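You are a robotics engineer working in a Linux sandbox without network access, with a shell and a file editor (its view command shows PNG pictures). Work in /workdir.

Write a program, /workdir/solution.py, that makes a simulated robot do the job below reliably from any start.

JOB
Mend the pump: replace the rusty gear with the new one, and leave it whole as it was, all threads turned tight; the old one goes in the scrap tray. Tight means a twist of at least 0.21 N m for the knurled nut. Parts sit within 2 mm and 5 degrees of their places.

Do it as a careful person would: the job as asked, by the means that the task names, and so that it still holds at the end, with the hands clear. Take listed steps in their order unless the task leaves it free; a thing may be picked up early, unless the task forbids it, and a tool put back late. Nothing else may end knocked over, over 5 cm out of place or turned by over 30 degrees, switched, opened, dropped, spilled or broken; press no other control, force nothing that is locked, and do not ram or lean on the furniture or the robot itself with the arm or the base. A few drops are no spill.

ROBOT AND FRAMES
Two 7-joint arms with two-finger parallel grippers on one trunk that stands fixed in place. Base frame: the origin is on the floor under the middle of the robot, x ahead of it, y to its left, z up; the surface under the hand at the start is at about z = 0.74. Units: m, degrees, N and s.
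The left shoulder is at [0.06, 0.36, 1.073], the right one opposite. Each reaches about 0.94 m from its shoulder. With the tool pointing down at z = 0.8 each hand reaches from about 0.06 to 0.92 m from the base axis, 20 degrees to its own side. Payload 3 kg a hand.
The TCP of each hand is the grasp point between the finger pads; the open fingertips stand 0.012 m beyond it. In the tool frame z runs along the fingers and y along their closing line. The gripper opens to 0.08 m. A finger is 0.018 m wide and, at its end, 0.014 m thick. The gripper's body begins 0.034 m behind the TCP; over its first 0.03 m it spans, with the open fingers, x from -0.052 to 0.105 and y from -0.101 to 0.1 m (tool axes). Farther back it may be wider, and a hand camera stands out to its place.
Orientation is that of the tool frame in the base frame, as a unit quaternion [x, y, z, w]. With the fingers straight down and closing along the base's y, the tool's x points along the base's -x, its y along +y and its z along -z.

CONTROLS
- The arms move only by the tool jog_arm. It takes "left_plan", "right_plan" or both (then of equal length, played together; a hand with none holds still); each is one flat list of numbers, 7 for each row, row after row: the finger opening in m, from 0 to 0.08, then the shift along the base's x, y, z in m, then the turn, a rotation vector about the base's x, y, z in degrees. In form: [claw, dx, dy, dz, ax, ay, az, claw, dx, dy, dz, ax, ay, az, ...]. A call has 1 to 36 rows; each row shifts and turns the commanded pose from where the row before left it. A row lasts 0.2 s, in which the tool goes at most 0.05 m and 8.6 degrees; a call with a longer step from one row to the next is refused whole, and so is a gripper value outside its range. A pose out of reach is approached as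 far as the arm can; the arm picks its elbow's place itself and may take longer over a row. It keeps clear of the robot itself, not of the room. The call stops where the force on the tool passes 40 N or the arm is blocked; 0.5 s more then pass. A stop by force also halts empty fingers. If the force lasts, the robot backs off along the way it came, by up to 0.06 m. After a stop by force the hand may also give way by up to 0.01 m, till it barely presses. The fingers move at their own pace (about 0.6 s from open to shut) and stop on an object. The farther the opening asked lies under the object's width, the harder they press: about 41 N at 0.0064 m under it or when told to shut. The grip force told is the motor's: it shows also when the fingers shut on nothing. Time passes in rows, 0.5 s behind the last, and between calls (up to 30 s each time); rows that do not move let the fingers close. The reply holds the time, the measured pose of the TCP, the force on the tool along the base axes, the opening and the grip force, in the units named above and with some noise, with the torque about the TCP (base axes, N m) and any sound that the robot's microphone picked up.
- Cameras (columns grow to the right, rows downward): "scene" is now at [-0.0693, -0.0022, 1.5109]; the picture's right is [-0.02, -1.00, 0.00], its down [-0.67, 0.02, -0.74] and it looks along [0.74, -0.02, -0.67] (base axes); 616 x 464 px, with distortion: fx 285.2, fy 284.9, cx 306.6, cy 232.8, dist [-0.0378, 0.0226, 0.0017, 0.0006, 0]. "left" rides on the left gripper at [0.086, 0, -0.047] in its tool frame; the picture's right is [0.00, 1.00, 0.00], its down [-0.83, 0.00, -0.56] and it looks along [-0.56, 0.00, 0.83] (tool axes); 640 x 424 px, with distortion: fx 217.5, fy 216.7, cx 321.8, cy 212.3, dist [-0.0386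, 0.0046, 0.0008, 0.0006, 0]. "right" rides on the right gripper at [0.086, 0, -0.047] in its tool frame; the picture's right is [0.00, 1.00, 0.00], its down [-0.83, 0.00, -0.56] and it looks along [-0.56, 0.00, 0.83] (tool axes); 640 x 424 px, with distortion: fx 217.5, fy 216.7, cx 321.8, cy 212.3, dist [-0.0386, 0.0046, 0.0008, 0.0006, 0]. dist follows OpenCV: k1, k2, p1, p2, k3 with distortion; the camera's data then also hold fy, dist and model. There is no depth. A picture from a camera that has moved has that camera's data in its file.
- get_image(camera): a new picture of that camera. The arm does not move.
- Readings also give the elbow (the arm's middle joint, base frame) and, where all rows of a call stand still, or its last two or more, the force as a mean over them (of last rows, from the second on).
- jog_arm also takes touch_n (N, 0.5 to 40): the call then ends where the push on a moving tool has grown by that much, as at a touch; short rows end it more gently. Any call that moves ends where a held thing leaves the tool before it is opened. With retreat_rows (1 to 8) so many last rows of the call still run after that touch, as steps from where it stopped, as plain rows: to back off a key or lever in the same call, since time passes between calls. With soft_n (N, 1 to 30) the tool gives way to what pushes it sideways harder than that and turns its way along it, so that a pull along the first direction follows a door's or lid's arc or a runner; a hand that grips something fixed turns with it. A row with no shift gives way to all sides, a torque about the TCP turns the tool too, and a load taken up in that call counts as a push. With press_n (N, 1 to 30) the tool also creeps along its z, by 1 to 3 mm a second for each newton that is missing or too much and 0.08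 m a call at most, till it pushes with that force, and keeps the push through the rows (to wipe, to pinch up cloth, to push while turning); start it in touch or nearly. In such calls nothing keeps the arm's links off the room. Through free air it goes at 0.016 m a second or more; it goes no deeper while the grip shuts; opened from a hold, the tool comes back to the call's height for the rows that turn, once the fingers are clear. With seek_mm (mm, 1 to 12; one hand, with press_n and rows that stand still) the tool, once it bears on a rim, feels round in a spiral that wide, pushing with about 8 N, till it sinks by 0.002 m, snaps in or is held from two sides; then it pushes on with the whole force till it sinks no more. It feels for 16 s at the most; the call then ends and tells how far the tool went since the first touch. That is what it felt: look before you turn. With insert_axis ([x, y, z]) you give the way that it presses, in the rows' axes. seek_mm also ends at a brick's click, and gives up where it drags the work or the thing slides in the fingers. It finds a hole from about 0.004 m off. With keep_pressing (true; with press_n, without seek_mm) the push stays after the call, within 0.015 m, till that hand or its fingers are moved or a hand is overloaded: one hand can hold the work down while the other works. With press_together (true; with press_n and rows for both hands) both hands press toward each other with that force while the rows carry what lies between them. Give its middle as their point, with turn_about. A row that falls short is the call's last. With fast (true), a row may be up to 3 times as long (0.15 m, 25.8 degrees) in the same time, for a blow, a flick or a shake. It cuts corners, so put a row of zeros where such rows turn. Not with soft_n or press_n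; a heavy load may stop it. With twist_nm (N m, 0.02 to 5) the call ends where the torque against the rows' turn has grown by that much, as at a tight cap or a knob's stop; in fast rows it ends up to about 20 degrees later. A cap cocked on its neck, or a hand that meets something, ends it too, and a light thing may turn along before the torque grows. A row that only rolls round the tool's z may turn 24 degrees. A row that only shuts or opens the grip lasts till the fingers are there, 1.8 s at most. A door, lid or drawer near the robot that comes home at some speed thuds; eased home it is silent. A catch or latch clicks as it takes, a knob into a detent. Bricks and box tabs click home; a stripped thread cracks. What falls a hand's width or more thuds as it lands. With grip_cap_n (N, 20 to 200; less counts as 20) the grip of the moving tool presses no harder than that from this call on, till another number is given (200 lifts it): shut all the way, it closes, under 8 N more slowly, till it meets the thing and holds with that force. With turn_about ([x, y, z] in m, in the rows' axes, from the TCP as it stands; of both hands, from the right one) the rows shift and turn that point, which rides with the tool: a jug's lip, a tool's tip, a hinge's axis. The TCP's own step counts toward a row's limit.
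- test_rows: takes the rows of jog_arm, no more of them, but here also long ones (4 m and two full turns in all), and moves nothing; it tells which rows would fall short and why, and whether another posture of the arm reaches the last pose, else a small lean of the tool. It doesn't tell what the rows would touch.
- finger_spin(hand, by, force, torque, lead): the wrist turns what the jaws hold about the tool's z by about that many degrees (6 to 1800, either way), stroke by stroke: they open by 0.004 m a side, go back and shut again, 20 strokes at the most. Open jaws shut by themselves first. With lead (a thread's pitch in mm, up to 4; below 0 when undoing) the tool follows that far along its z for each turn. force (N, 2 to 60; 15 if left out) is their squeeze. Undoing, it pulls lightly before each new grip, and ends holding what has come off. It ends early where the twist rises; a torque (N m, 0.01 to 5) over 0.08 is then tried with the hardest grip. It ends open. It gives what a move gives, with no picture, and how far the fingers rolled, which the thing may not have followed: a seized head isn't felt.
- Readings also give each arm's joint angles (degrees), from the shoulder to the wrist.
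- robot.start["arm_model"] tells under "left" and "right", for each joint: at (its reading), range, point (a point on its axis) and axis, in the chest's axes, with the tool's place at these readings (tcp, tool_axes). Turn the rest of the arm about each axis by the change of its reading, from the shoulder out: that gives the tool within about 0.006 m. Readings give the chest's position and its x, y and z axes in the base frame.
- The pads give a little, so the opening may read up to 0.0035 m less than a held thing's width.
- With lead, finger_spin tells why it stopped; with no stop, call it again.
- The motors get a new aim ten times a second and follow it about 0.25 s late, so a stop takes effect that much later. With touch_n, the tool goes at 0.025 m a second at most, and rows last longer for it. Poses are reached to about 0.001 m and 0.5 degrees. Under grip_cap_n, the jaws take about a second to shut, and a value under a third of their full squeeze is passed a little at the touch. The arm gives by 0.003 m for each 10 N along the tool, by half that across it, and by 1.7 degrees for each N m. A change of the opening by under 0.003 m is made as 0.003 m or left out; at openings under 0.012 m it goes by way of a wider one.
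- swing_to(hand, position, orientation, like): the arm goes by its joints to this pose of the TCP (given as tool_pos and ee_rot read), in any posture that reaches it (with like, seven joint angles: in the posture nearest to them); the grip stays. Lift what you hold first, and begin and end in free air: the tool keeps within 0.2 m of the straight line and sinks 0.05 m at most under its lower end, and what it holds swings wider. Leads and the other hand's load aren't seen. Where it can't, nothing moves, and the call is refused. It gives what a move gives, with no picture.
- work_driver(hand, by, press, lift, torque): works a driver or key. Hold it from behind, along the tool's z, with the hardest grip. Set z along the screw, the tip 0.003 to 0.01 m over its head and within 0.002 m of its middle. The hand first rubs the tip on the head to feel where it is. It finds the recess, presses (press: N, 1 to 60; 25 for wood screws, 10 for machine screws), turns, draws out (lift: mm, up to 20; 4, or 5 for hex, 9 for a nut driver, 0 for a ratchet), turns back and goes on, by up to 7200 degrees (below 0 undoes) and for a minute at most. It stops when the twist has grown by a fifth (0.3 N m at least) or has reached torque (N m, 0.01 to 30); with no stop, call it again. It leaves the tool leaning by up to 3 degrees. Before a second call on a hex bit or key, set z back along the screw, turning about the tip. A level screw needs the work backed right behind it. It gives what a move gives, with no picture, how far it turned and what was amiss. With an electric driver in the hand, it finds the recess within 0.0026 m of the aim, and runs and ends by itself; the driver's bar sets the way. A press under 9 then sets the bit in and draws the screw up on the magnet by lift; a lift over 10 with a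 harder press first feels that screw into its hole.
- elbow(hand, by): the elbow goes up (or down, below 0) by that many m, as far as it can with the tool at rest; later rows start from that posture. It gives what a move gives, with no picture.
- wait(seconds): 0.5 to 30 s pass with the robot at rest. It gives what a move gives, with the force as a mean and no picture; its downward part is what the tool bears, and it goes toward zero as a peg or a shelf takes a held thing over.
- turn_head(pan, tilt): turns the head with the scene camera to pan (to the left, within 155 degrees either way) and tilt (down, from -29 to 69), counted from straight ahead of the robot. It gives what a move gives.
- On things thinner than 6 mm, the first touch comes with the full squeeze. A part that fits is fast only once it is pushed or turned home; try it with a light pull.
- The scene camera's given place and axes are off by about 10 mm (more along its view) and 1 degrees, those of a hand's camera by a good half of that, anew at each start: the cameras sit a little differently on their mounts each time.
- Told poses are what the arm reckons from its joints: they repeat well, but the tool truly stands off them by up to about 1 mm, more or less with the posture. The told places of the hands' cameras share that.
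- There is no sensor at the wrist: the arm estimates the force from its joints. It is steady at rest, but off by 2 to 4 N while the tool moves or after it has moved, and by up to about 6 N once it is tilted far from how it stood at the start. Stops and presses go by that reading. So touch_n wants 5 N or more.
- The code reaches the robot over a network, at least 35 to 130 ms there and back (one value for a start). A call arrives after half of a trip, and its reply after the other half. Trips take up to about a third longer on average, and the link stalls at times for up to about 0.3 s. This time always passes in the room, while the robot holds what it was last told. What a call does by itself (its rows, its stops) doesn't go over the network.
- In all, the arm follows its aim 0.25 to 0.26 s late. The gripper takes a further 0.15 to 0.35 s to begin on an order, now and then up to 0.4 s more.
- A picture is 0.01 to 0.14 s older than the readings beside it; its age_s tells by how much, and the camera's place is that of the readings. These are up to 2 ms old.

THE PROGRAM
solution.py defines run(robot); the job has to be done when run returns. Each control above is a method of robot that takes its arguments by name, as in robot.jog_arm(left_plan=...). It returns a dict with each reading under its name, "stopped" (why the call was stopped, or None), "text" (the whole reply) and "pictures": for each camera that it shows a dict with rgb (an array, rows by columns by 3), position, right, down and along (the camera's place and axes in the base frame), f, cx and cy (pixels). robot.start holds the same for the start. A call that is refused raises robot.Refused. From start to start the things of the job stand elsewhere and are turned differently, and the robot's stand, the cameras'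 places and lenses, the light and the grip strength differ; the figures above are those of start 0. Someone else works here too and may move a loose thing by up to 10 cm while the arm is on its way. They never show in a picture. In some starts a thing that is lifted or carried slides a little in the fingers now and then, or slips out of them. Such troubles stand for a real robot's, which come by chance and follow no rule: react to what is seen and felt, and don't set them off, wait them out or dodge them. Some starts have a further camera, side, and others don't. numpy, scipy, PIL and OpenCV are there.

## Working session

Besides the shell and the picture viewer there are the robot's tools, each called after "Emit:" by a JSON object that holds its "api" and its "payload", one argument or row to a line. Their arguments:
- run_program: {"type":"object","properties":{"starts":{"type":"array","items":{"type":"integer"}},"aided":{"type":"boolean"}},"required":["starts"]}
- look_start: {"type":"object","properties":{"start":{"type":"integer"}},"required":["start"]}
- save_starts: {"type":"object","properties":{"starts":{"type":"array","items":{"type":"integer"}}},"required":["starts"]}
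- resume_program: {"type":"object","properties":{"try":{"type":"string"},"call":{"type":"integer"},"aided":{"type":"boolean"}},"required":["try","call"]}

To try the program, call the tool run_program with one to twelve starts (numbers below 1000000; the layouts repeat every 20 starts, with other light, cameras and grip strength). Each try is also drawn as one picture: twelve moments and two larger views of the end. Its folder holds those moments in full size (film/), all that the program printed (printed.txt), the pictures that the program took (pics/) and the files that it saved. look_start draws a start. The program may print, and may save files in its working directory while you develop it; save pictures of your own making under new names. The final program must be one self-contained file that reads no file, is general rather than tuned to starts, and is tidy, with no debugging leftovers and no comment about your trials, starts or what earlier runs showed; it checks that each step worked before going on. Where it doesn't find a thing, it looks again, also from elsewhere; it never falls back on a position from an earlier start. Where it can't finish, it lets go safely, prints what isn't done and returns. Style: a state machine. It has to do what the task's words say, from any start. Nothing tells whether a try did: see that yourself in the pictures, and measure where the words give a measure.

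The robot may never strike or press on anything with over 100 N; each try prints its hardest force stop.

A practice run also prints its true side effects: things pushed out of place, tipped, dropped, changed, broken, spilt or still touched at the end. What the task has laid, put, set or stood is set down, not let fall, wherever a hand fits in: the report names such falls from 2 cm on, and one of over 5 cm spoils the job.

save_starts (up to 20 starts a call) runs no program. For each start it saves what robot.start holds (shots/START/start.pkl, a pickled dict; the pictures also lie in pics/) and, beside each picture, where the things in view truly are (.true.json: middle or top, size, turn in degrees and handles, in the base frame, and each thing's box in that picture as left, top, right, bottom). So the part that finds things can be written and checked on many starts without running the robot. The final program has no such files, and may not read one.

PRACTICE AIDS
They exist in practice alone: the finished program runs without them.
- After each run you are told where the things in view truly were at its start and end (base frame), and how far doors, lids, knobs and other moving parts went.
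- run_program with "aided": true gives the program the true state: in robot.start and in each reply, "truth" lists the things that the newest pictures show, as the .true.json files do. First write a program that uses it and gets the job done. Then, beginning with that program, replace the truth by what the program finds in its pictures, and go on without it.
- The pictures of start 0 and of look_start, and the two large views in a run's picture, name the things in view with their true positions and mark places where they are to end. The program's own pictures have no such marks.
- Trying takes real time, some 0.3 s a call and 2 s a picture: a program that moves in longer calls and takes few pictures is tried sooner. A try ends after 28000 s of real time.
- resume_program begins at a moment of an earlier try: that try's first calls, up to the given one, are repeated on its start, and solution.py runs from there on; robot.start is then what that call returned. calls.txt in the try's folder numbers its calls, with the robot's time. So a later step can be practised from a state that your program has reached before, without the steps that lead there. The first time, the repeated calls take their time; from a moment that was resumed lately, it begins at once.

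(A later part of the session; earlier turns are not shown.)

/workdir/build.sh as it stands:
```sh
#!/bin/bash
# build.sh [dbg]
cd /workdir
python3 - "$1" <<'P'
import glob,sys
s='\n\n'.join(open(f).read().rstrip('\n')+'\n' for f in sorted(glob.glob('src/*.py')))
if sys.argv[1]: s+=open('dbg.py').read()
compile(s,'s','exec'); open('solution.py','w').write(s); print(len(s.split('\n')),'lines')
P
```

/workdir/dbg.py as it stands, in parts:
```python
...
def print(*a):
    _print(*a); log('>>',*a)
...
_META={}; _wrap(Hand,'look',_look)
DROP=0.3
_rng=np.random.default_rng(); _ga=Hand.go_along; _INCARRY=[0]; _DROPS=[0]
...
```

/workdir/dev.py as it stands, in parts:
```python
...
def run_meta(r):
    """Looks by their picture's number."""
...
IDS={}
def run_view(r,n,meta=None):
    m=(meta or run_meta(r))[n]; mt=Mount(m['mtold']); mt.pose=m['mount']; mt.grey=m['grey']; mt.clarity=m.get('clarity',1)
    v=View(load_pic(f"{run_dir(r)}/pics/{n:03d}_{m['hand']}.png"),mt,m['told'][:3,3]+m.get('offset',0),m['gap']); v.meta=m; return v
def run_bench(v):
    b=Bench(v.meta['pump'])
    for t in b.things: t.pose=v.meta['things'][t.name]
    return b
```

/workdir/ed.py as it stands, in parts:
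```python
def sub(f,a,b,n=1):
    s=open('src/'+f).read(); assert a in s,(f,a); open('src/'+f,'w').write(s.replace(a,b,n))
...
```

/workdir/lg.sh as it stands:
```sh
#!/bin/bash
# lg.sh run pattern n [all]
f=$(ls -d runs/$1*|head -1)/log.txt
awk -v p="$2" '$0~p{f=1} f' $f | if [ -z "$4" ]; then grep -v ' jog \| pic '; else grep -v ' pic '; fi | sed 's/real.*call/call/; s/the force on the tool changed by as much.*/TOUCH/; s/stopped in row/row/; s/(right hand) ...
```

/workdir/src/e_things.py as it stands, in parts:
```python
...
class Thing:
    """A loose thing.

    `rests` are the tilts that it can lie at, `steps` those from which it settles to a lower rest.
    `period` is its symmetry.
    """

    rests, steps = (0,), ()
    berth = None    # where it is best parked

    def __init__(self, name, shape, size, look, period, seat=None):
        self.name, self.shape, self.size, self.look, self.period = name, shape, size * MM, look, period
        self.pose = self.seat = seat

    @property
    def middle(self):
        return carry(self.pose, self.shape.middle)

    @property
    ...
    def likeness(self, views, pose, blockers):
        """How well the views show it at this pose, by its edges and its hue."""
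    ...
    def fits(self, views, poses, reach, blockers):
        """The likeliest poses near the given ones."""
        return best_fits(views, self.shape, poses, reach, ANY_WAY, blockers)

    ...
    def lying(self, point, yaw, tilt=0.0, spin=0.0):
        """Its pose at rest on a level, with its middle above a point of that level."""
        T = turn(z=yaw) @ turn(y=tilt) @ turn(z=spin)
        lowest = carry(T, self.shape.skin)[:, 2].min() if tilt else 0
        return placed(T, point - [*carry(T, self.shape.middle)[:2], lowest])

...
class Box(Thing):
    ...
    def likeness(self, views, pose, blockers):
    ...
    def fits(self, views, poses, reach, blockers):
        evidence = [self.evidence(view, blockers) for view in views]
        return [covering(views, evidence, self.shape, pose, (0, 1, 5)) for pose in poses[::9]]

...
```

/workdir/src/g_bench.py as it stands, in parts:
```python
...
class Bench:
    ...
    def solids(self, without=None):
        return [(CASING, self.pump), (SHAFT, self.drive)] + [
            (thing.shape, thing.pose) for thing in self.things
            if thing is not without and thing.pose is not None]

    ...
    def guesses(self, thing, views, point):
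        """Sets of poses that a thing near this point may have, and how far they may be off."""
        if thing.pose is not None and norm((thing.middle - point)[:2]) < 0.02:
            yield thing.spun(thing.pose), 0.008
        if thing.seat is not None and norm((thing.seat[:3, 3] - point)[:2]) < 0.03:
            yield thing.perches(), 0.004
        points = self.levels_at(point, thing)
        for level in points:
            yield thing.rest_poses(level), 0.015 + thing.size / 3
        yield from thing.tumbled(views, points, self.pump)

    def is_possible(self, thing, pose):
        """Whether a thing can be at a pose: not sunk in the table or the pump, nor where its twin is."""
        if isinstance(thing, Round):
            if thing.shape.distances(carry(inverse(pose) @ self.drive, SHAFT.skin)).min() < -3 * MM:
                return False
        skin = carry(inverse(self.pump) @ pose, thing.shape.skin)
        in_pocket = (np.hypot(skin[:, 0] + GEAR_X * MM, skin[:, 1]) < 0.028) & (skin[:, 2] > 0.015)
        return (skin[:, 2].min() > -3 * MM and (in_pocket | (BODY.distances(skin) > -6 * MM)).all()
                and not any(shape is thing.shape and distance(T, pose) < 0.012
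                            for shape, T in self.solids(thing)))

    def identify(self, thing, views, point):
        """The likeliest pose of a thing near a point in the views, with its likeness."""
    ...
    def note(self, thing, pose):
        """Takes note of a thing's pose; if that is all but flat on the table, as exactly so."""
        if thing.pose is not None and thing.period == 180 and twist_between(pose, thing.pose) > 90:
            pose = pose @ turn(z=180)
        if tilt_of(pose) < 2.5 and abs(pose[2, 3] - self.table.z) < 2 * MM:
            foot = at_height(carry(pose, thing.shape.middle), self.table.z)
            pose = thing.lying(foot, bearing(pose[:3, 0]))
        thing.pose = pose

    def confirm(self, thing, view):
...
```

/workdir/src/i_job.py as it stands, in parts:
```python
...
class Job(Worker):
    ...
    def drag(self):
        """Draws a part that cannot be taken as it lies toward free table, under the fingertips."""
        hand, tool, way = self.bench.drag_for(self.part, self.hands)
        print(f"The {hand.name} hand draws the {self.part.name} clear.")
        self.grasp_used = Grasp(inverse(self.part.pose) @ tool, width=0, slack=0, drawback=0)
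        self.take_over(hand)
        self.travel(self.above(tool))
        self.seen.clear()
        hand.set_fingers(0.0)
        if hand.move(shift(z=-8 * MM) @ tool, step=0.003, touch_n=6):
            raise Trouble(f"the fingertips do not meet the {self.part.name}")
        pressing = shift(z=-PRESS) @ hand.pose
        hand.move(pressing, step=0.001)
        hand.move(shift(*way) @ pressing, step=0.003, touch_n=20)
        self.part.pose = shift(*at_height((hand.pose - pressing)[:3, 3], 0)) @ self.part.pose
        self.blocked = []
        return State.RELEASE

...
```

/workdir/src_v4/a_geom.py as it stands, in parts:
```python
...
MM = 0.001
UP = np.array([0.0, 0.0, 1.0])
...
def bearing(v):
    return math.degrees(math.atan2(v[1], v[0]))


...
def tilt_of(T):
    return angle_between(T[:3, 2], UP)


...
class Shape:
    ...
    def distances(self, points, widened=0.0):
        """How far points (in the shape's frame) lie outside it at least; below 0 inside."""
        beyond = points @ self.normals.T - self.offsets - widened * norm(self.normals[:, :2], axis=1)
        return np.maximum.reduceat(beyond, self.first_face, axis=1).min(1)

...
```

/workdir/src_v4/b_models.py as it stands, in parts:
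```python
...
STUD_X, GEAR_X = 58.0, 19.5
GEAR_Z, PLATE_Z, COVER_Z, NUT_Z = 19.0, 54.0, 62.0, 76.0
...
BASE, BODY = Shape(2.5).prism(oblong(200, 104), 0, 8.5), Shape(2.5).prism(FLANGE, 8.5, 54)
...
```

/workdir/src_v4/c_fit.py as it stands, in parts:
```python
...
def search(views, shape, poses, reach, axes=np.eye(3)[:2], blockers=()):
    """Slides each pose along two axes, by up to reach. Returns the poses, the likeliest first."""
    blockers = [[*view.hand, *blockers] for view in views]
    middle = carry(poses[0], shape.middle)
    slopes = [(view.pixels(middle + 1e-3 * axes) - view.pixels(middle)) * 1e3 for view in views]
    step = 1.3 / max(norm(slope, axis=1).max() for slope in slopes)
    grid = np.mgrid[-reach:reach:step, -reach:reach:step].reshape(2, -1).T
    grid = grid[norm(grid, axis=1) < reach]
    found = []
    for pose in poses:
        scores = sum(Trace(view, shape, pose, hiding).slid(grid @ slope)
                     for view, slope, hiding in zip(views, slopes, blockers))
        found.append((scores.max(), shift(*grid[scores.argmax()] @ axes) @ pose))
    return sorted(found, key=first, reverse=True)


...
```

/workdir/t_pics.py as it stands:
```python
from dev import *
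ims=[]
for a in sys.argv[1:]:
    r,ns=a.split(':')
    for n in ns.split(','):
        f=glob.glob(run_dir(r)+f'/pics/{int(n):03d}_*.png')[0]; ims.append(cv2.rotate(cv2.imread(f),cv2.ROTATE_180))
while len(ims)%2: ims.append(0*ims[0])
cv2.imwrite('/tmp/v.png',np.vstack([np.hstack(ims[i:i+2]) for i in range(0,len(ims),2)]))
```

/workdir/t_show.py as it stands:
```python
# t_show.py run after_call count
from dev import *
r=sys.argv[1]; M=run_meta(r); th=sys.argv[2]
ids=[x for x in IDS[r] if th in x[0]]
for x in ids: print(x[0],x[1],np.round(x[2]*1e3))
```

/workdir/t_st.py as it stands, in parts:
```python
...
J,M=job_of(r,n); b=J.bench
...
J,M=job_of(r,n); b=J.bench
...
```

```bash
cd /workdir && ./lg.sh 035_start126 'DROP cover' 40; cat runs/035_start126*/printed.txt | head -30
```

```text
 410.8 DROP cover (714.7,-162.9,855.6) tilt 0.2 yaw 89.8
 415.4 >> Trouble in CARRY: dropped for a test
 415.4 == RECOVER cover TABLE call 184
 415.4 == RELEASE cover TABLE call 184
 418.0 == LOCATE cover TABLE call 186
 427.4 >> Trouble in LOCATE: zero-size array to reduction operation maximum which has no identity
 427.4 == RECOVER cover TABLE call 190
 427.4 == CHOOSE cover TABLE call 190
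 427.4 == LOCATE wear plate TABLE call 190
 450.6 anchor [-0.3 -0.1 -0.2]
 456.2 anchor [-0. -0. 0.1]
 456.2 identify wear plate 0.82 near [ 729.5 -100.3 796.7] (729.8,-99.9,792.8) tilt 0.1 yaw 90.1 0.82@0 0.01@5 0.01@2 0.1s | truth-est [ 0.2 -0.1 1.1] tilt 0 yaw -90.0 seat-miss [0.3 0.3 0.2]
 456.2 == CHOOSE wear plate TABLE call 194
 456.2 == PLAN wear plate TABLE call 194
 456.2 can_pass right True (729.8,-99.9,806.4) yaw 90.1 lean [-0.1 0.1] (569.5,39.7,752.2) yaw 90.0 lean [ 0. -0.]
 456.2 >> The right hand takes the wear plate to the table.
 456.2 == GRASP wear plate TABLE call 195
 461.1 anchor [-0. -0.2 0.1]
 461.1 confirm wear plate True (729.7,-100.0,792.8) tilt 0.1 yaw 90.2 0.79@0 | truth-est [ 0.3 -0. 1.1] tilt 0 yaw -90.0
 470.5 == LIFT wear plate TABLE call 205
 473.3 == CARRY wear plate TABLE call 206
 473.3 DROP wear plate (692.7,-67.7,855.9) tilt 0.1 yaw 90.1
 477.6 >> Trouble in CARRY: dropped for a test
 477.6 == RECOVER wear plate TABLE call 208
 477.6 == RELEASE wear plate TABLE call 208
 479.9 == LOCATE wear plate TABLE call 210
 490.5 anchor [-0.1 0.3 -0.1]
 490.5 identify wear plate 0.79 near [656.2 -34.7 742.7] (624.1,-73.7,738.6) tilt 0.3 yaw 109.5 0.79@0 0.17@1 0.05@2 5.6s | truth-est [0.9 0.7 1.3] tilt 180 yaw -70.0 
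 490.5 == CHOOSE wear plate TABLE call 214
 490.5 == LOCATE rusty gear TRAY call 214
 515.4 identify tray 0.54 near [780.5 204.1 753.6] (780.0,200.5,738.6) tilt 0.0 yaw 90.3 0.54@0 0.1s | truth-est [-0. -0.5 1.4] tilt 0 yaw -90.0 
 531.2 unwind left (389.0,559.4,1059.2) yaw -0.2 lean [-0. -0.1] [1.6, -32.5, -30.7, 147.9, -18.1, 62.0, -16.5] None
 537.1 anchor [-0.2 -0.1 -0.2]
 544.1 anchor [ 0.3 -0.1 0.1]
 544.1 identify rusty gear 0.68 near [ 729.6 -120. 785. ] (729.3,-119.9,757.5) tilt 0.1 yaw -90.4 0.68@0 0.2s | truth-est [0.6 0.1 2.1] tilt 0 yaw -90.0 seat-miss [-0.2 -0.1 -0.1]
 544.1 == CHOOSE rusty gear TRAY call 226
 544.1 == PLAN rusty gear TRAY call 226
 544.1 can_pass right True (730.5,-124.2,812.0) yaw 105.0 lean [38.6 10.4] (760.0,166.8,797.1) yaw 60.0 lean [ 34.6 -20.1]
 544.1 >> The right hand takes the rusty gear to the tray.
 544.1 == GRASP rusty gear TRAY call 227
The right hand takes the shaft-side nut to the table.
The right hand takes the far nut to the table.
The right hand takes the cover to the table.
Trouble in CARRY: dropped for a test
Trouble in LOCATE: zero-size array to reduction operation maximum which has no identity
The right hand takes the wear plate to the table.
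Trouble in CARRY: dropped for a test
The right hand takes the rusty gear to the tray.
The right hand takes the new gear to the table.
The right hand takes the new gear to its seat.
Trouble in CARRY: dropped for a test
The right hand takes the new gear to its seat.
The right hand takes the wear plate to its seat.
Trouble in LOCATE: zero-size array to reduction operation maximum which has no identity
Trouble in LOCATE: zero-size array to reduction operation maximum which has no identity
Trouble in LOCATE: zero-size array to reduction operation maximum which has no identity
Not done: not in place, or not tight: cover, far nut, shaft-side nut
```

```bash
cd /workdir && cat > t_127.py <<'P'
from dev import *
np.set_printoptions(precision=2,suppress=True,linewidth=190)
r='035_start127'; M=run_meta(r)
ns=[208,210]; V=[run_view(r,n,M) for n in ns]; b=run_bench(V[-1]); th=b.cover
pt=[x for x in IDS[r] if x[1]==ns][0][2]
print('pump',b.pump[:3,3]*1e3,bearing(b.pump[:3,0]),'cover',th.pose[:3,3]*1e3,tilt_of(th.pose),bearing(th.pose[:3,0]))
bl=b.solids(th)
for k,(poses,reach) in enumerate(b.guesses(th,V,pt)):
    for pose in th.fits(V,poses,reach,bl):
        l=th.likeness(V,pose,bl)
        if l>0.3: print(k,round(l,2),pose[:3,3]*1e3,round(tilt_of(pose),1),round(bearing(pose[:3,0]),1),b.is_possible(th,pose))
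P
python3 t_127.py; ./lg.sh 035_start127 'FIND_PUMP' 70 | grep -v 'anchor\|CHOOSE\|PLAN\|can_pass\|wound'
```

```text
pump [729.91 -99.52 739.94] 90.11647487744712 cover [729.91 -99.52 801.94] 0.00017729119081499525 90.11647487744712
0 0.5 [730.16 -99.44 802.  ] 0.2 90.3 True
1 0.5 [730.15 -99.44 802.  ] 0.2 90.3 True
2 0.58 [730.25 -99.37 739.13] 0.6 90.0 False
2 0.57 [730.26 -99.36 738.97] 0.8 -89.9 False
2 0.53 [729.78 -99.46 757.26] 178.5 89.9 False
2 0.54 [729.76 -99.46 757.11] 178.6 -90.1 False
3 0.5 [730.16 -99.44 802.  ] 0.2 90.3 True
3 0.45 [730.16 -99.43 802.01] 0.2 -89.8 True
4 0.56 [731.23 -99.53 815.62] 177.3 90.1 True
4 0.56 [731.22 -99.53 815.62] 177.3 -89.9 True
4 0.4 [ 731.74 -100.73  799.36] 1.4 -90.8 True
4 0.49 [731.14 -99.85 800.48] 1.3 89.5 True
5 0.58 [739.36 -95.34 790.68] 142.4 77.7 False
5 0.59 [739.   -95.24 791.31] 142.8 -101.9 False
5 0.51 [747.81 -99.85 775.55] 39.2 76.2 False
5 0.45 [ 746.3  -101.81  778.36] 38.1 -102.8 False
6 0.41 [ 738.87 -100.7   791.71] 29.7 -89.9 False
6 0.42 [ 738.25 -100.48  792.82] 29.5 90.4 False
6 0.66 [729.91 -99.43 807.98] 151.0 90.2 False
6 0.68 [730.13 -99.43 807.58] 151.1 -89.8 False
7 0.41 [ 738.88 -100.74  791.66] 29.6 -90.0 False
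7 0.42 [ 738.81 -100.65  791.78] 29.3 90.2 False
7 0.66 [ 730.17 -100.71  807.55] 151.1 90.0 False
7 0.69 [ 730.36 -100.69  807.19] 151.1 -90.1 False
8 0.33 [732.22 -99.3  798.11] 7.9 -89.5 True
8 0.36 [731.94 -99.42 798.55] 7.9 90.1 True
8 0.4 [725.78 -99.52 817.27] 169.8 -89.8 True
8 0.4 [725.74 -99.52 817.38] 169.9 90.2 True
9 0.47 [ 731.62 -101.61  807.53] 165.1 -87.2 False
9 0.48 [ 731.44 -101.38  807.77] 165.2 92.4 False
10 0.37 [731.91 -99.46 798.61] 8.1 90.0 True
10 0.33 [731.99 -99.43 798.48] 8.0 -89.9 True
10 0.34 [728.18 -99.52 816.34] 175.4 90.2 True
10 0.37 [728.16 -99.51 816.41] 175.4 -89.8 True
11 0.5 [730.16 -99.44 801.99] 0.2 90.3 True
11 0.45 [730.16 -99.43 802.  ] 0.2 -89.8 True
12 0.45 [730.16 -99.43 802.  ] 0.2 -89.8 True
12 0.5 [730.24 -99.46 801.93] 0.3 90.2 True
12 0.35 [728.2  -99.65 818.81] 177.1 92.4 True
12 0.38 [728.25 -99.64 818.73] 177.2 -87.6 True
14 0.31 [ 737.65 -100.99  788.25] 12.6 -96.4 False
14 0.33 [ 737.5  -101.67  788.49] 11.7 84.2 False
15 0.49 [730.16 -99.44 802.  ] 0.2 90.3 True
15 0.45 [730.16 -99.43 802.  ] 0.2 -89.8 True
15 0.31 [ 726.99 -100.4   819.35] 177.3 -91.4 True
16 0.46 [730.57 -99.75 801.73] 2.8 -89.6 True
16 0.47 [730.57 -99.86 801.7 ] 2.8 90.4 True
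16 0.37 [728.83 -99.68 819.12] 176.0 -87.8 True
16 0.41 [729.84 -99.68 819.7 ] 174.1 91.1 True
 0.0 == FIND_PUMP call 2
 0.0 == SURVEY call 4
 59.3 pump (729.9,-99.5,739.9) tilt 0.0 yaw 90.1 ('right', array([-2.1, -1.4, -6. ]), array([0., 0., 0.]), array([-1.7, -2.8], dtype=float32), np.float64(0.94)) ('left', array([-0.1, -5.6, 6. ]), array([-0.4, 0.1, 0.1]),
 59.3 leads tray [781.9 188.5] 0.9s
 59.3 identify tray 0.76 near [781.9 188.5 754.9] (779.3,204.6,739.9) tilt 0.0 yaw 88.6 0.76@0 0.76@0 0.43@0 0.5s | truth-est [ 0.7 -4.6 0.1] tilt 0 yaw -90.0 
 59.3 leads block [ 789.9 -327.5] [533.9 540.5] [645.9 540.5] [937.9 552.5] 1.0s
 59.3 identify block 0.74 near [ 789.9 -327.5 751.9] (791.3,-340.5,739.9) tilt 0.0 yaw 92.0 0.74@0 0.74@0 0.41@0 0.5s | truth-est [-1.3 0.5 0.1] tilt 0 yaw -90.0 
 59.3 leads new gear [ 837.9 -207.5] [981.9 72.5] [ 477.9 -611.5] [1133.9 332.5] [ 969.9 -323.5] [1129.9 364.5] 1.1s
 76.5 identify new gear 0.69 near [ 837.9 -207.5 767.3] (839.3,-209.3,740.0) tilt 0.5 yaw 17.1 0.69@1 0.34@177 0.27@42 4.9s | truth-est [-0.3 -0.6 -0.4] tilt 0 yaw -94.0 
 76.5 == LOCATE shaft-side nut TABLE call 28
 91.6 identify shaft-side nut 0.81 near [729.8 -41.5 831.7] (729.9,-41.5,815.9) tilt 0.3 yaw 90.9 0.81@0 0.1s | truth-est [-0. -0.4 0.3] tilt 0 yaw -90.0 seat-miss [ 0.1 -0. -0. ]
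 91.6 >> The right hand takes the shaft-side nut to the table.
 91.6 == GRASP shaft-side nut TABLE call 33
 96.6 confirm shaft-side nut True (729.5,-41.2,815.9) tilt 0.3 yaw 90.9 0.78@0 | truth-est [ 0.4 -0.8 0.3] tilt 0 yaw -90.0
 105.5 == UNSCREW shaft-side nut TABLE call 42
 211.5 == LIFT shaft-side nut TABLE call 82
 213.1 == CARRY shaft-side nut TABLE call 83
 219.9 load shaft-side nut grip change [ 0. -0. 0.] [ 0. 0. -0.] (582.0,-403.2,761.2) tilt 0.2 yaw 120.9 0.76@0 0.76@0 0.76@0 | truth-est [-0. 0.1 0. ] tilt 0 yaw -65.0 target-miss [ 0.1 0.3 21.3]
 219.9 == LOWER shaft-side nut TABLE call 85
 225.6 load shaft-side nut grip change [ 0. 0. -0.] [-0. 0. 0.] (582.5,-402.8,739.9) tilt 0.2 yaw 120.9 0.52@0 0.52@0 0.52@0 | truth-est [-0.5 -0.3 0.3] tilt 0 yaw -65.0 target-miss [ 0.6 0.8 -0. ]
 225.6 == RELEASE shaft-side nut TABLE call 88
 229.0 == LOCATE shaft-side nut TABLE call 91
 235.5 identify shaft-side nut 0.72 near [ 582.5 -402.7 755.7] (582.8,-401.8,739.3) tilt 0.8 yaw 120.6 0.72@1 0.1s | truth-est [-0.6 -0.4 0.9] tilt 0 yaw -65.0 
 235.5 == LOCATE far nut TABLE call 95
 245.6 identify far nut 0.79 near [ 730. -157.5 831.7] (730.1,-157.0,815.4) tilt 0.2 yaw 90.3 0.79@0 0.1s | truth-est [-0.1 -1. 0.9] tilt 0 yaw -90.0 seat-miss [ 0.1 0.5 -0.6]
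 245.6 >> The right hand takes the far nut to the table.
 245.6 == GRASP far nut TABLE call 100
 249.7 confirm far nut True (730.4,-157.4,815.4) tilt 0.2 yaw 90.1 0.74@0 | truth-est [-0.4 -0.6 0.9] tilt 0 yaw -90.0
 259.4 == UNSCREW far nut TABLE call 110
 371.8 == LIFT far nut TABLE call 157
 373.4 == CARRY far nut TABLE call 158
 373.4 DROP far nut (624.2,-281.8,760.2) tilt 0.1 yaw -109.5
 378.9 >> Trouble in CARRY: dropped for a test
 378.9 == RECOVER far nut TABLE call 160
 378.9 == RELEASE far nut TABLE call 160
 381.4 == LOCATE far nut TABLE call 162
 387.8 identify far nut 0.25 near [ 591.6 -318.9 755.7] (595.2,-314.5,739.8) tilt 18.1 yaw -48.4 0.25@18 0.24@18 0.22@2 8.8s | truth-est [14.4 17. -2.8] tilt 72 yaw 88.0 
 406.2 identify far nut 0.55 near [ 598.6 -318. 754.8] (622.9,-288.1,746.7) tilt 70.9 yaw -121.1 0.55@71 0.18@91 0.16@91 3.6s | truth-est [-1. -1. 0.1] tilt 72 yaw 88.0 
 406.2 == LOCATE cover TABLE call 170
```

```bash
cd /workdir && ls runs/035_start126*/pics | sed -n 28,50p | tr '\n' ' '; ./lg.sh 035_start126 'DROP cover' 16 a; ls runs/035_start126*/ runs/035_start126*/film
```

```text
026_right.png 029_right.json 029_right.png 031_right.json 031_right.png 034_right.json 034_right.png 037_right.json 037_right.png 040_right.json 040_right.png 043_right.json 043_right.png 047_right.json 047_right.png 118_right.json 118_right.png 121_right.json 121_right.png 125_right.json 125_right.png 128_right.json 128_right.png  410.8 DROP cover (714.7,-162.9,855.6) tilt 0.2 yaw 89.8
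 413.9 jog r 10 (703.7,-209.7,860.5) yaw 89.6 lean [0.2 0.2] gap 65.3 F [-0.9 0.9 -0.7] err [0.1 0.9 0.1] q -18 41 35 100 -30 49 -59 
 415.4 jog r 1 (703.8,-209.9,860.6) yaw 89.6 lean [0.1 0.2] gap 0.0 F [-1.1 0.9 -0.6] err [0.2 0.7 0.2] q -18 41 35 100 -30 49 -59 heard: thud
 415.4 >> Trouble in CARRY: dropped for a test
 415.4 == RECOVER cover TABLE call 184
 415.4 == RELEASE cover TABLE call 184
 417.0 jog r 1 (703.8,-209.9,860.6) yaw 89.6 lean [0.1 0.2] gap 77.5 F [-0.9 1. -0.7] err [0. 0. 0.] q -18 41 35 100 -30 49 -59 
 418.0 jog r 2 (703.8,-209.9,860.6) yaw 89.6 lean [0.1 0.2] gap 77.5 F [-1. 0.9 -0.6] err [0. 0. 0.] q -18 41 35 100 -30 49 -59 
 418.0 == LOCATE cover TABLE call 186
 421.9 jog r 16 (665.4,-218.7,829.3) yaw 161.1 lean [-0.2 0. ] gap 77.5 F [-0.5 0.9 1.6] err [ 0.7 -0.3 0.4] q -28 44 44 109 -43 46 -122 
 427.4 jog r 24 (704.5,-209.9,828.7) yaw 32.6 lean [ 0.2 -0.3] gap 77.5 F [-1.2 1.2 0.4] err [ 0.8 -0.6 -0.2] q -7 41 22 101 -21 43 -6 
 427.4 >> Trouble in LOCATE: zero-size array to reduction operation maximum which has no identity
 427.4 == RECOVER cover TABLE call 190
 427.4 == CHOOSE cover TABLE call 190
 427.4 == LOCATE wear plate TABLE call 190
 450.6 jog r 11 (728.9,-100.0,876.9) yaw 40.5 lean [-0.2 0.3] gap 77.5 F [-1.5 0.5 0.7] err [-0.7 0.3 0.2] q 2 46 25 84 -21 56 -8 
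runs/035_start126/:
calls.txt
film
film.png
log.txt
meta.pkl
pics
printed.txt
solution.py

runs/035_start126/film:
00_0s.png
01_44s.png
02_84s.png
03_120s.png
04_176s.png
05_225s.png
06_320s.png
07_408s.png
08_595s.png
09_846s.png
10_942s.png
11_1073s.png
```

```bash
cd /workdir && cat > t_126.py <<'P'
from dev import *
import traceback
np.set_printoptions(precision=2,suppress=True,linewidth=190)
r='035_start126'; M=run_meta(r)
ks=sorted(M); prev=None
for n in ks:
    p=M[n]['things'] and M[n]['things']['cover']
    if p is not None and abs(p[1,3]+0.1)>0.02: print(n,p[:3,3]*1e3); 
    if n>240: break
P
python3 t_126.py; python3 t_show.py 035_start126 cover
```

```text
224 [ 703.6  -209.21  738.64]
226 [ 703.6  -209.21  738.64]
229 [ 703.6  -209.21  738.64]
231 [ 703.6  -209.21  738.64]
234 [ 703.6  -209.21  738.64]
250 [ 703.6  -209.21  738.64]
cover [206, 208] [ 730. -100.  811.]
```

View /workdir/runs/035_start126/film.png

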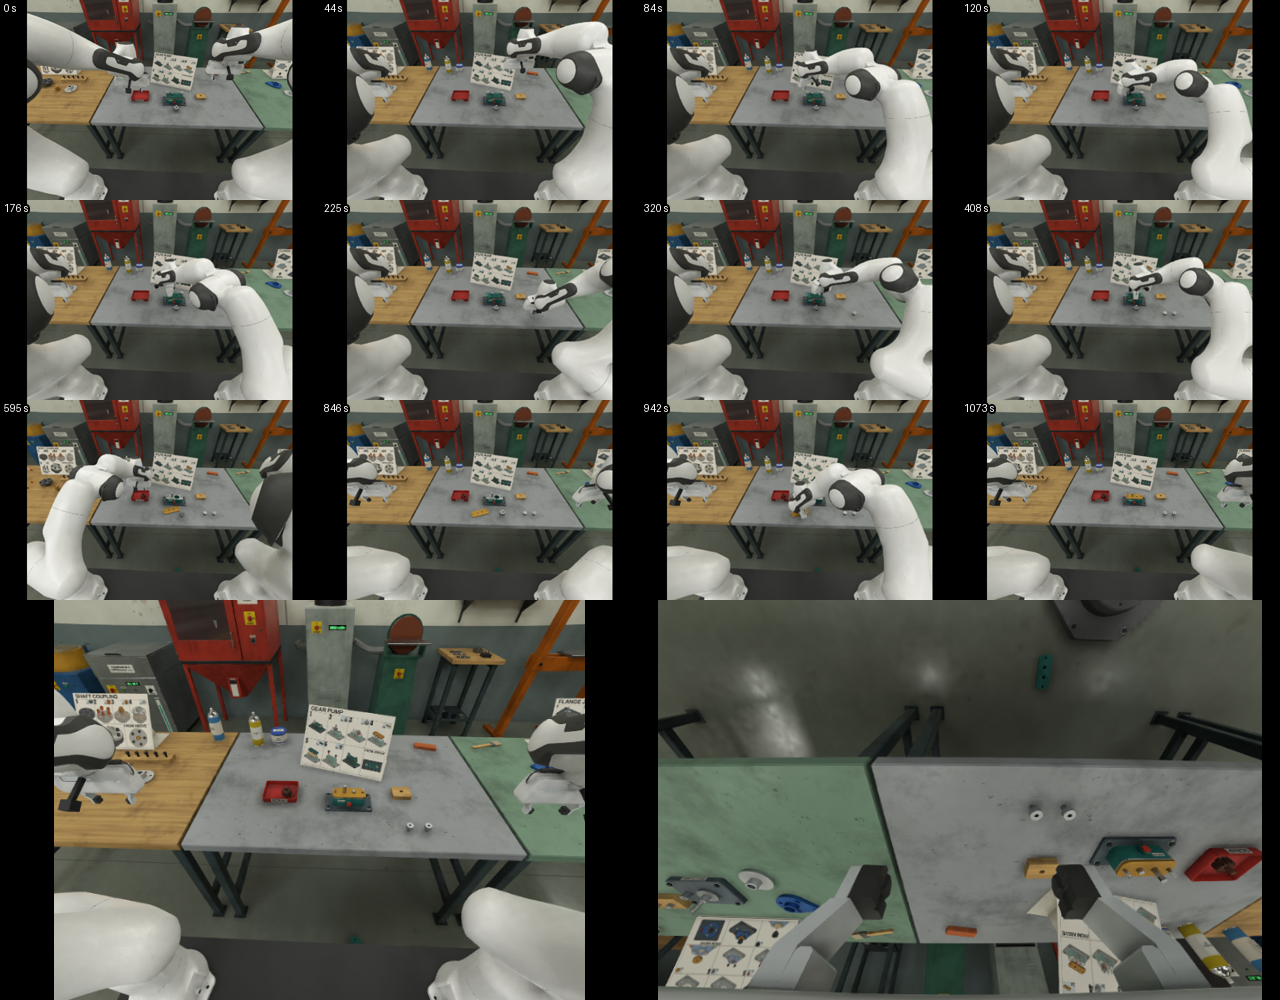

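```bash
cd /workdir && cat > t_126.py <<'P'
from dev import *
import traceback
np.set_printoptions(precision=2,suppress=True,linewidth=190)
r='035_start126'; M=run_meta(r)
V=[run_view(r,n,M) for n in (224,226)]; b=run_bench(V[-1]); th=b.cover
print([t for t in V[0].meta['truth'] if 'cover' in t['name']])
try: print(b.identify(th,V,th.middle))
except Exception: traceback.print_exc()
P
python3 t_126.py; python3 t_pics.py 035_start126:224,226
```

```text
[{'name': 'pump cover', 'centre': [0.352, -0.186, 0.011], 'size': [0.14, 0.058, 0.022], 'yaw': -175.0, 'tilt': 180, 'foot_top_z': [0.0, 0.022]}]Traceback (most recent call last):
  File "/workdir/t_126.py", line 7, in <module>
    try: print(b.identify(th,V,th.middle))
               ~~~~~~~~~~^^^^^^^^^^^^^^^^
  File "/workdir/src/g_bench.py", line 193, in identify
    for pose in thing.fits(views, poses, reach, blockers):
                ~~~~~~~~~~^^^^^^^^^^^^^^^^^^^^^^^^^^^^^^^
  File "/workdir/src/e_things.py", line 89, in fits
    return best_fits(views, self.shape, poses, reach, ANY_WAY, blockers)
  File "/workdir/src/c_fit.py", line 231, in best_fits
    for _, pose in search(views, shape, poses, reach, blockers=blockers):
                   ~~~~~~^^^^^^^^^^^^^^^^^^^^^^^^^^^^^^^^^^^^^^^^^^^^^^^
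  File "/workdir/src/c_fit.py", line 224, in search
    found.append((scores.max(), shift(*grid[scores.argmax()] @ axes) @ pose))
                  ~~~~~~~~~~^^
    return umr_maximum(a, axis, None, out, keepdims, initial, where)
ValueError: zero-size array to reduction operation maximum which has no identity
```

View /tmp/v.png

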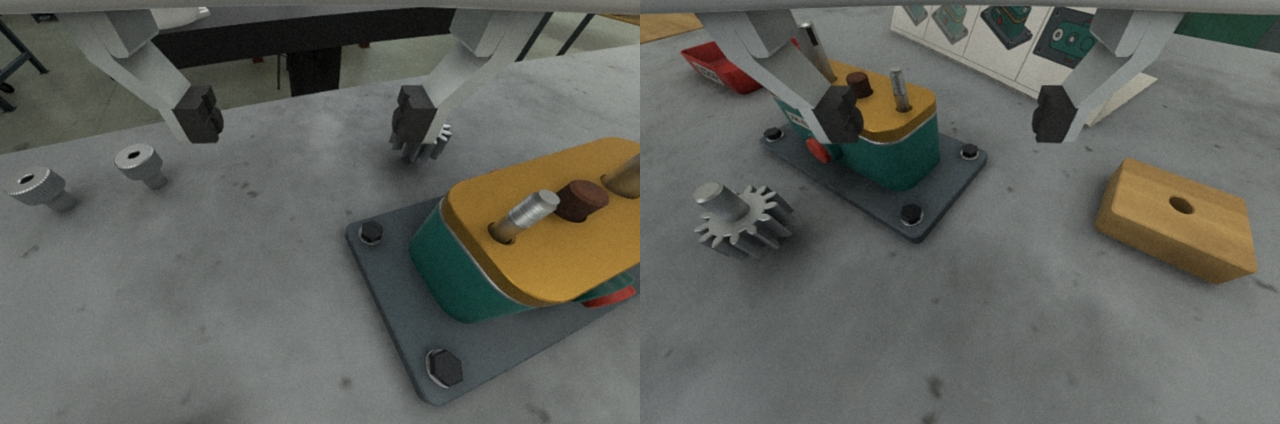

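```bash
cd /workdir && cp -r src src_v5 && cat > /tmp/e.py <<'P'
from ed import *
sub('c_fit.py',"    step = 1.3 / max(norm(slope, axis=1).max() for slope in slopes)\n",
 "    step = 1.3 / max(2 / reach, *(norm(slope, axis=1).max() for slope in slopes))\n")
sub('g_bench.py',"""        in_pocket = (np.hypot(skin[:, 0] + GEAR_X * MM, skin[:, 1]) < 0.028) & (skin[:, 2] > 0.015)
        return""","""        if thing is self.cover and self.plate.seated:
            on_plate = BODY.distances(skin * (1, 1, 0) + 0.03 * UP) < -6 * MM
            if (skin[on_plate, 2] < (COVER_Z - 3) * MM).any():
                return False
        in_pocket = (np.hypot(skin[:, 0] + GEAR_X * MM, skin[:, 1]) < 0.028) & (skin[:, 2] > 0.015)
        return""")
sub('g_bench.py',"        if thing.pose is not None and norm((thing.middle - point)[:2]) < 0.02:\n",
 "        if thing.pose is not None and not thing.in_doubt and norm((thing.middle - point)[:2]) < 0.02:\n")
sub('g_bench.py',"""            pose = thing.lying(foot, bearing(pose[:3, 0]))
        thing.pose = pose
""","""            pose = thing.lying(foot, bearing(pose[:3, 0]))
        thing.pose, thing.in_doubt = pose, False
""")
sub('e_things.py',"""    berth = None    # where it is best parked
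""","""    berth = None        # where it is best parked
    in_doubt = False    # whether its pose is to be found afresh at the next look
""")
sub('i_job.py',"""under the fingertips.\"\"\"
        hand, tool, way""","""under the fingertips.\"\"\"
        self.part.in_doubt = True
        hand, tool, way""")
P
PYTHONPATH=. python3 /tmp/e.py && python3 t_126.py && python3 t_id.py 035_start127 cover 208,210 213,215 217,219 221,223 226,228
```

```text
[{'name': 'pump cover', 'centre': [0.352, -0.186, 0.011], 'size': [0.14, 0.058, 0.022], 'yaw': -175.0, 'tilt': 180, 'foot_top_z': [0.0, 0.022]}]
(None, 0)
[208, 210] [729.9 -99.5 812.3] 0.5 (array([730.1, -99.5, 812.3]), 0.2) 25.8 s
[213, 215] [730.5 -99.5 805.5] 0.51 (array([729.9, -99.5, 812.5]), 0.1) 0.6 s
[217, 219] [730.  -99.4 805.4] 0.53 (array([729.9, -99.4, 813. ]), 0.3) 0.6 s
[221, 223] [729.8 -99.4 805.5] 0.56 (array([729.7, -99.5, 812.3]), 0.1) 0.7 s
[226, 228] [730.3 -99.5 805.4] 0.55 (array([730.1, -99.6, 812.4]), 0.2) 0.6 s
```

```bash
cd /workdir && sed -i 's/^DROP=0.3/DROP=0.0/' dbg.py && ./build.sh && awk 'length>108' solution.py | wc -l && grep -n -i 'debug\|truth\|open(\|pickle\|trial\|start [0-9]' solution.py; cp solution.py clean_v2.py; python3 -m pyflakes solution.py 2>&1 | head -5
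```

```text
2266 lines
0
python3.13: No module named pyflakes
```

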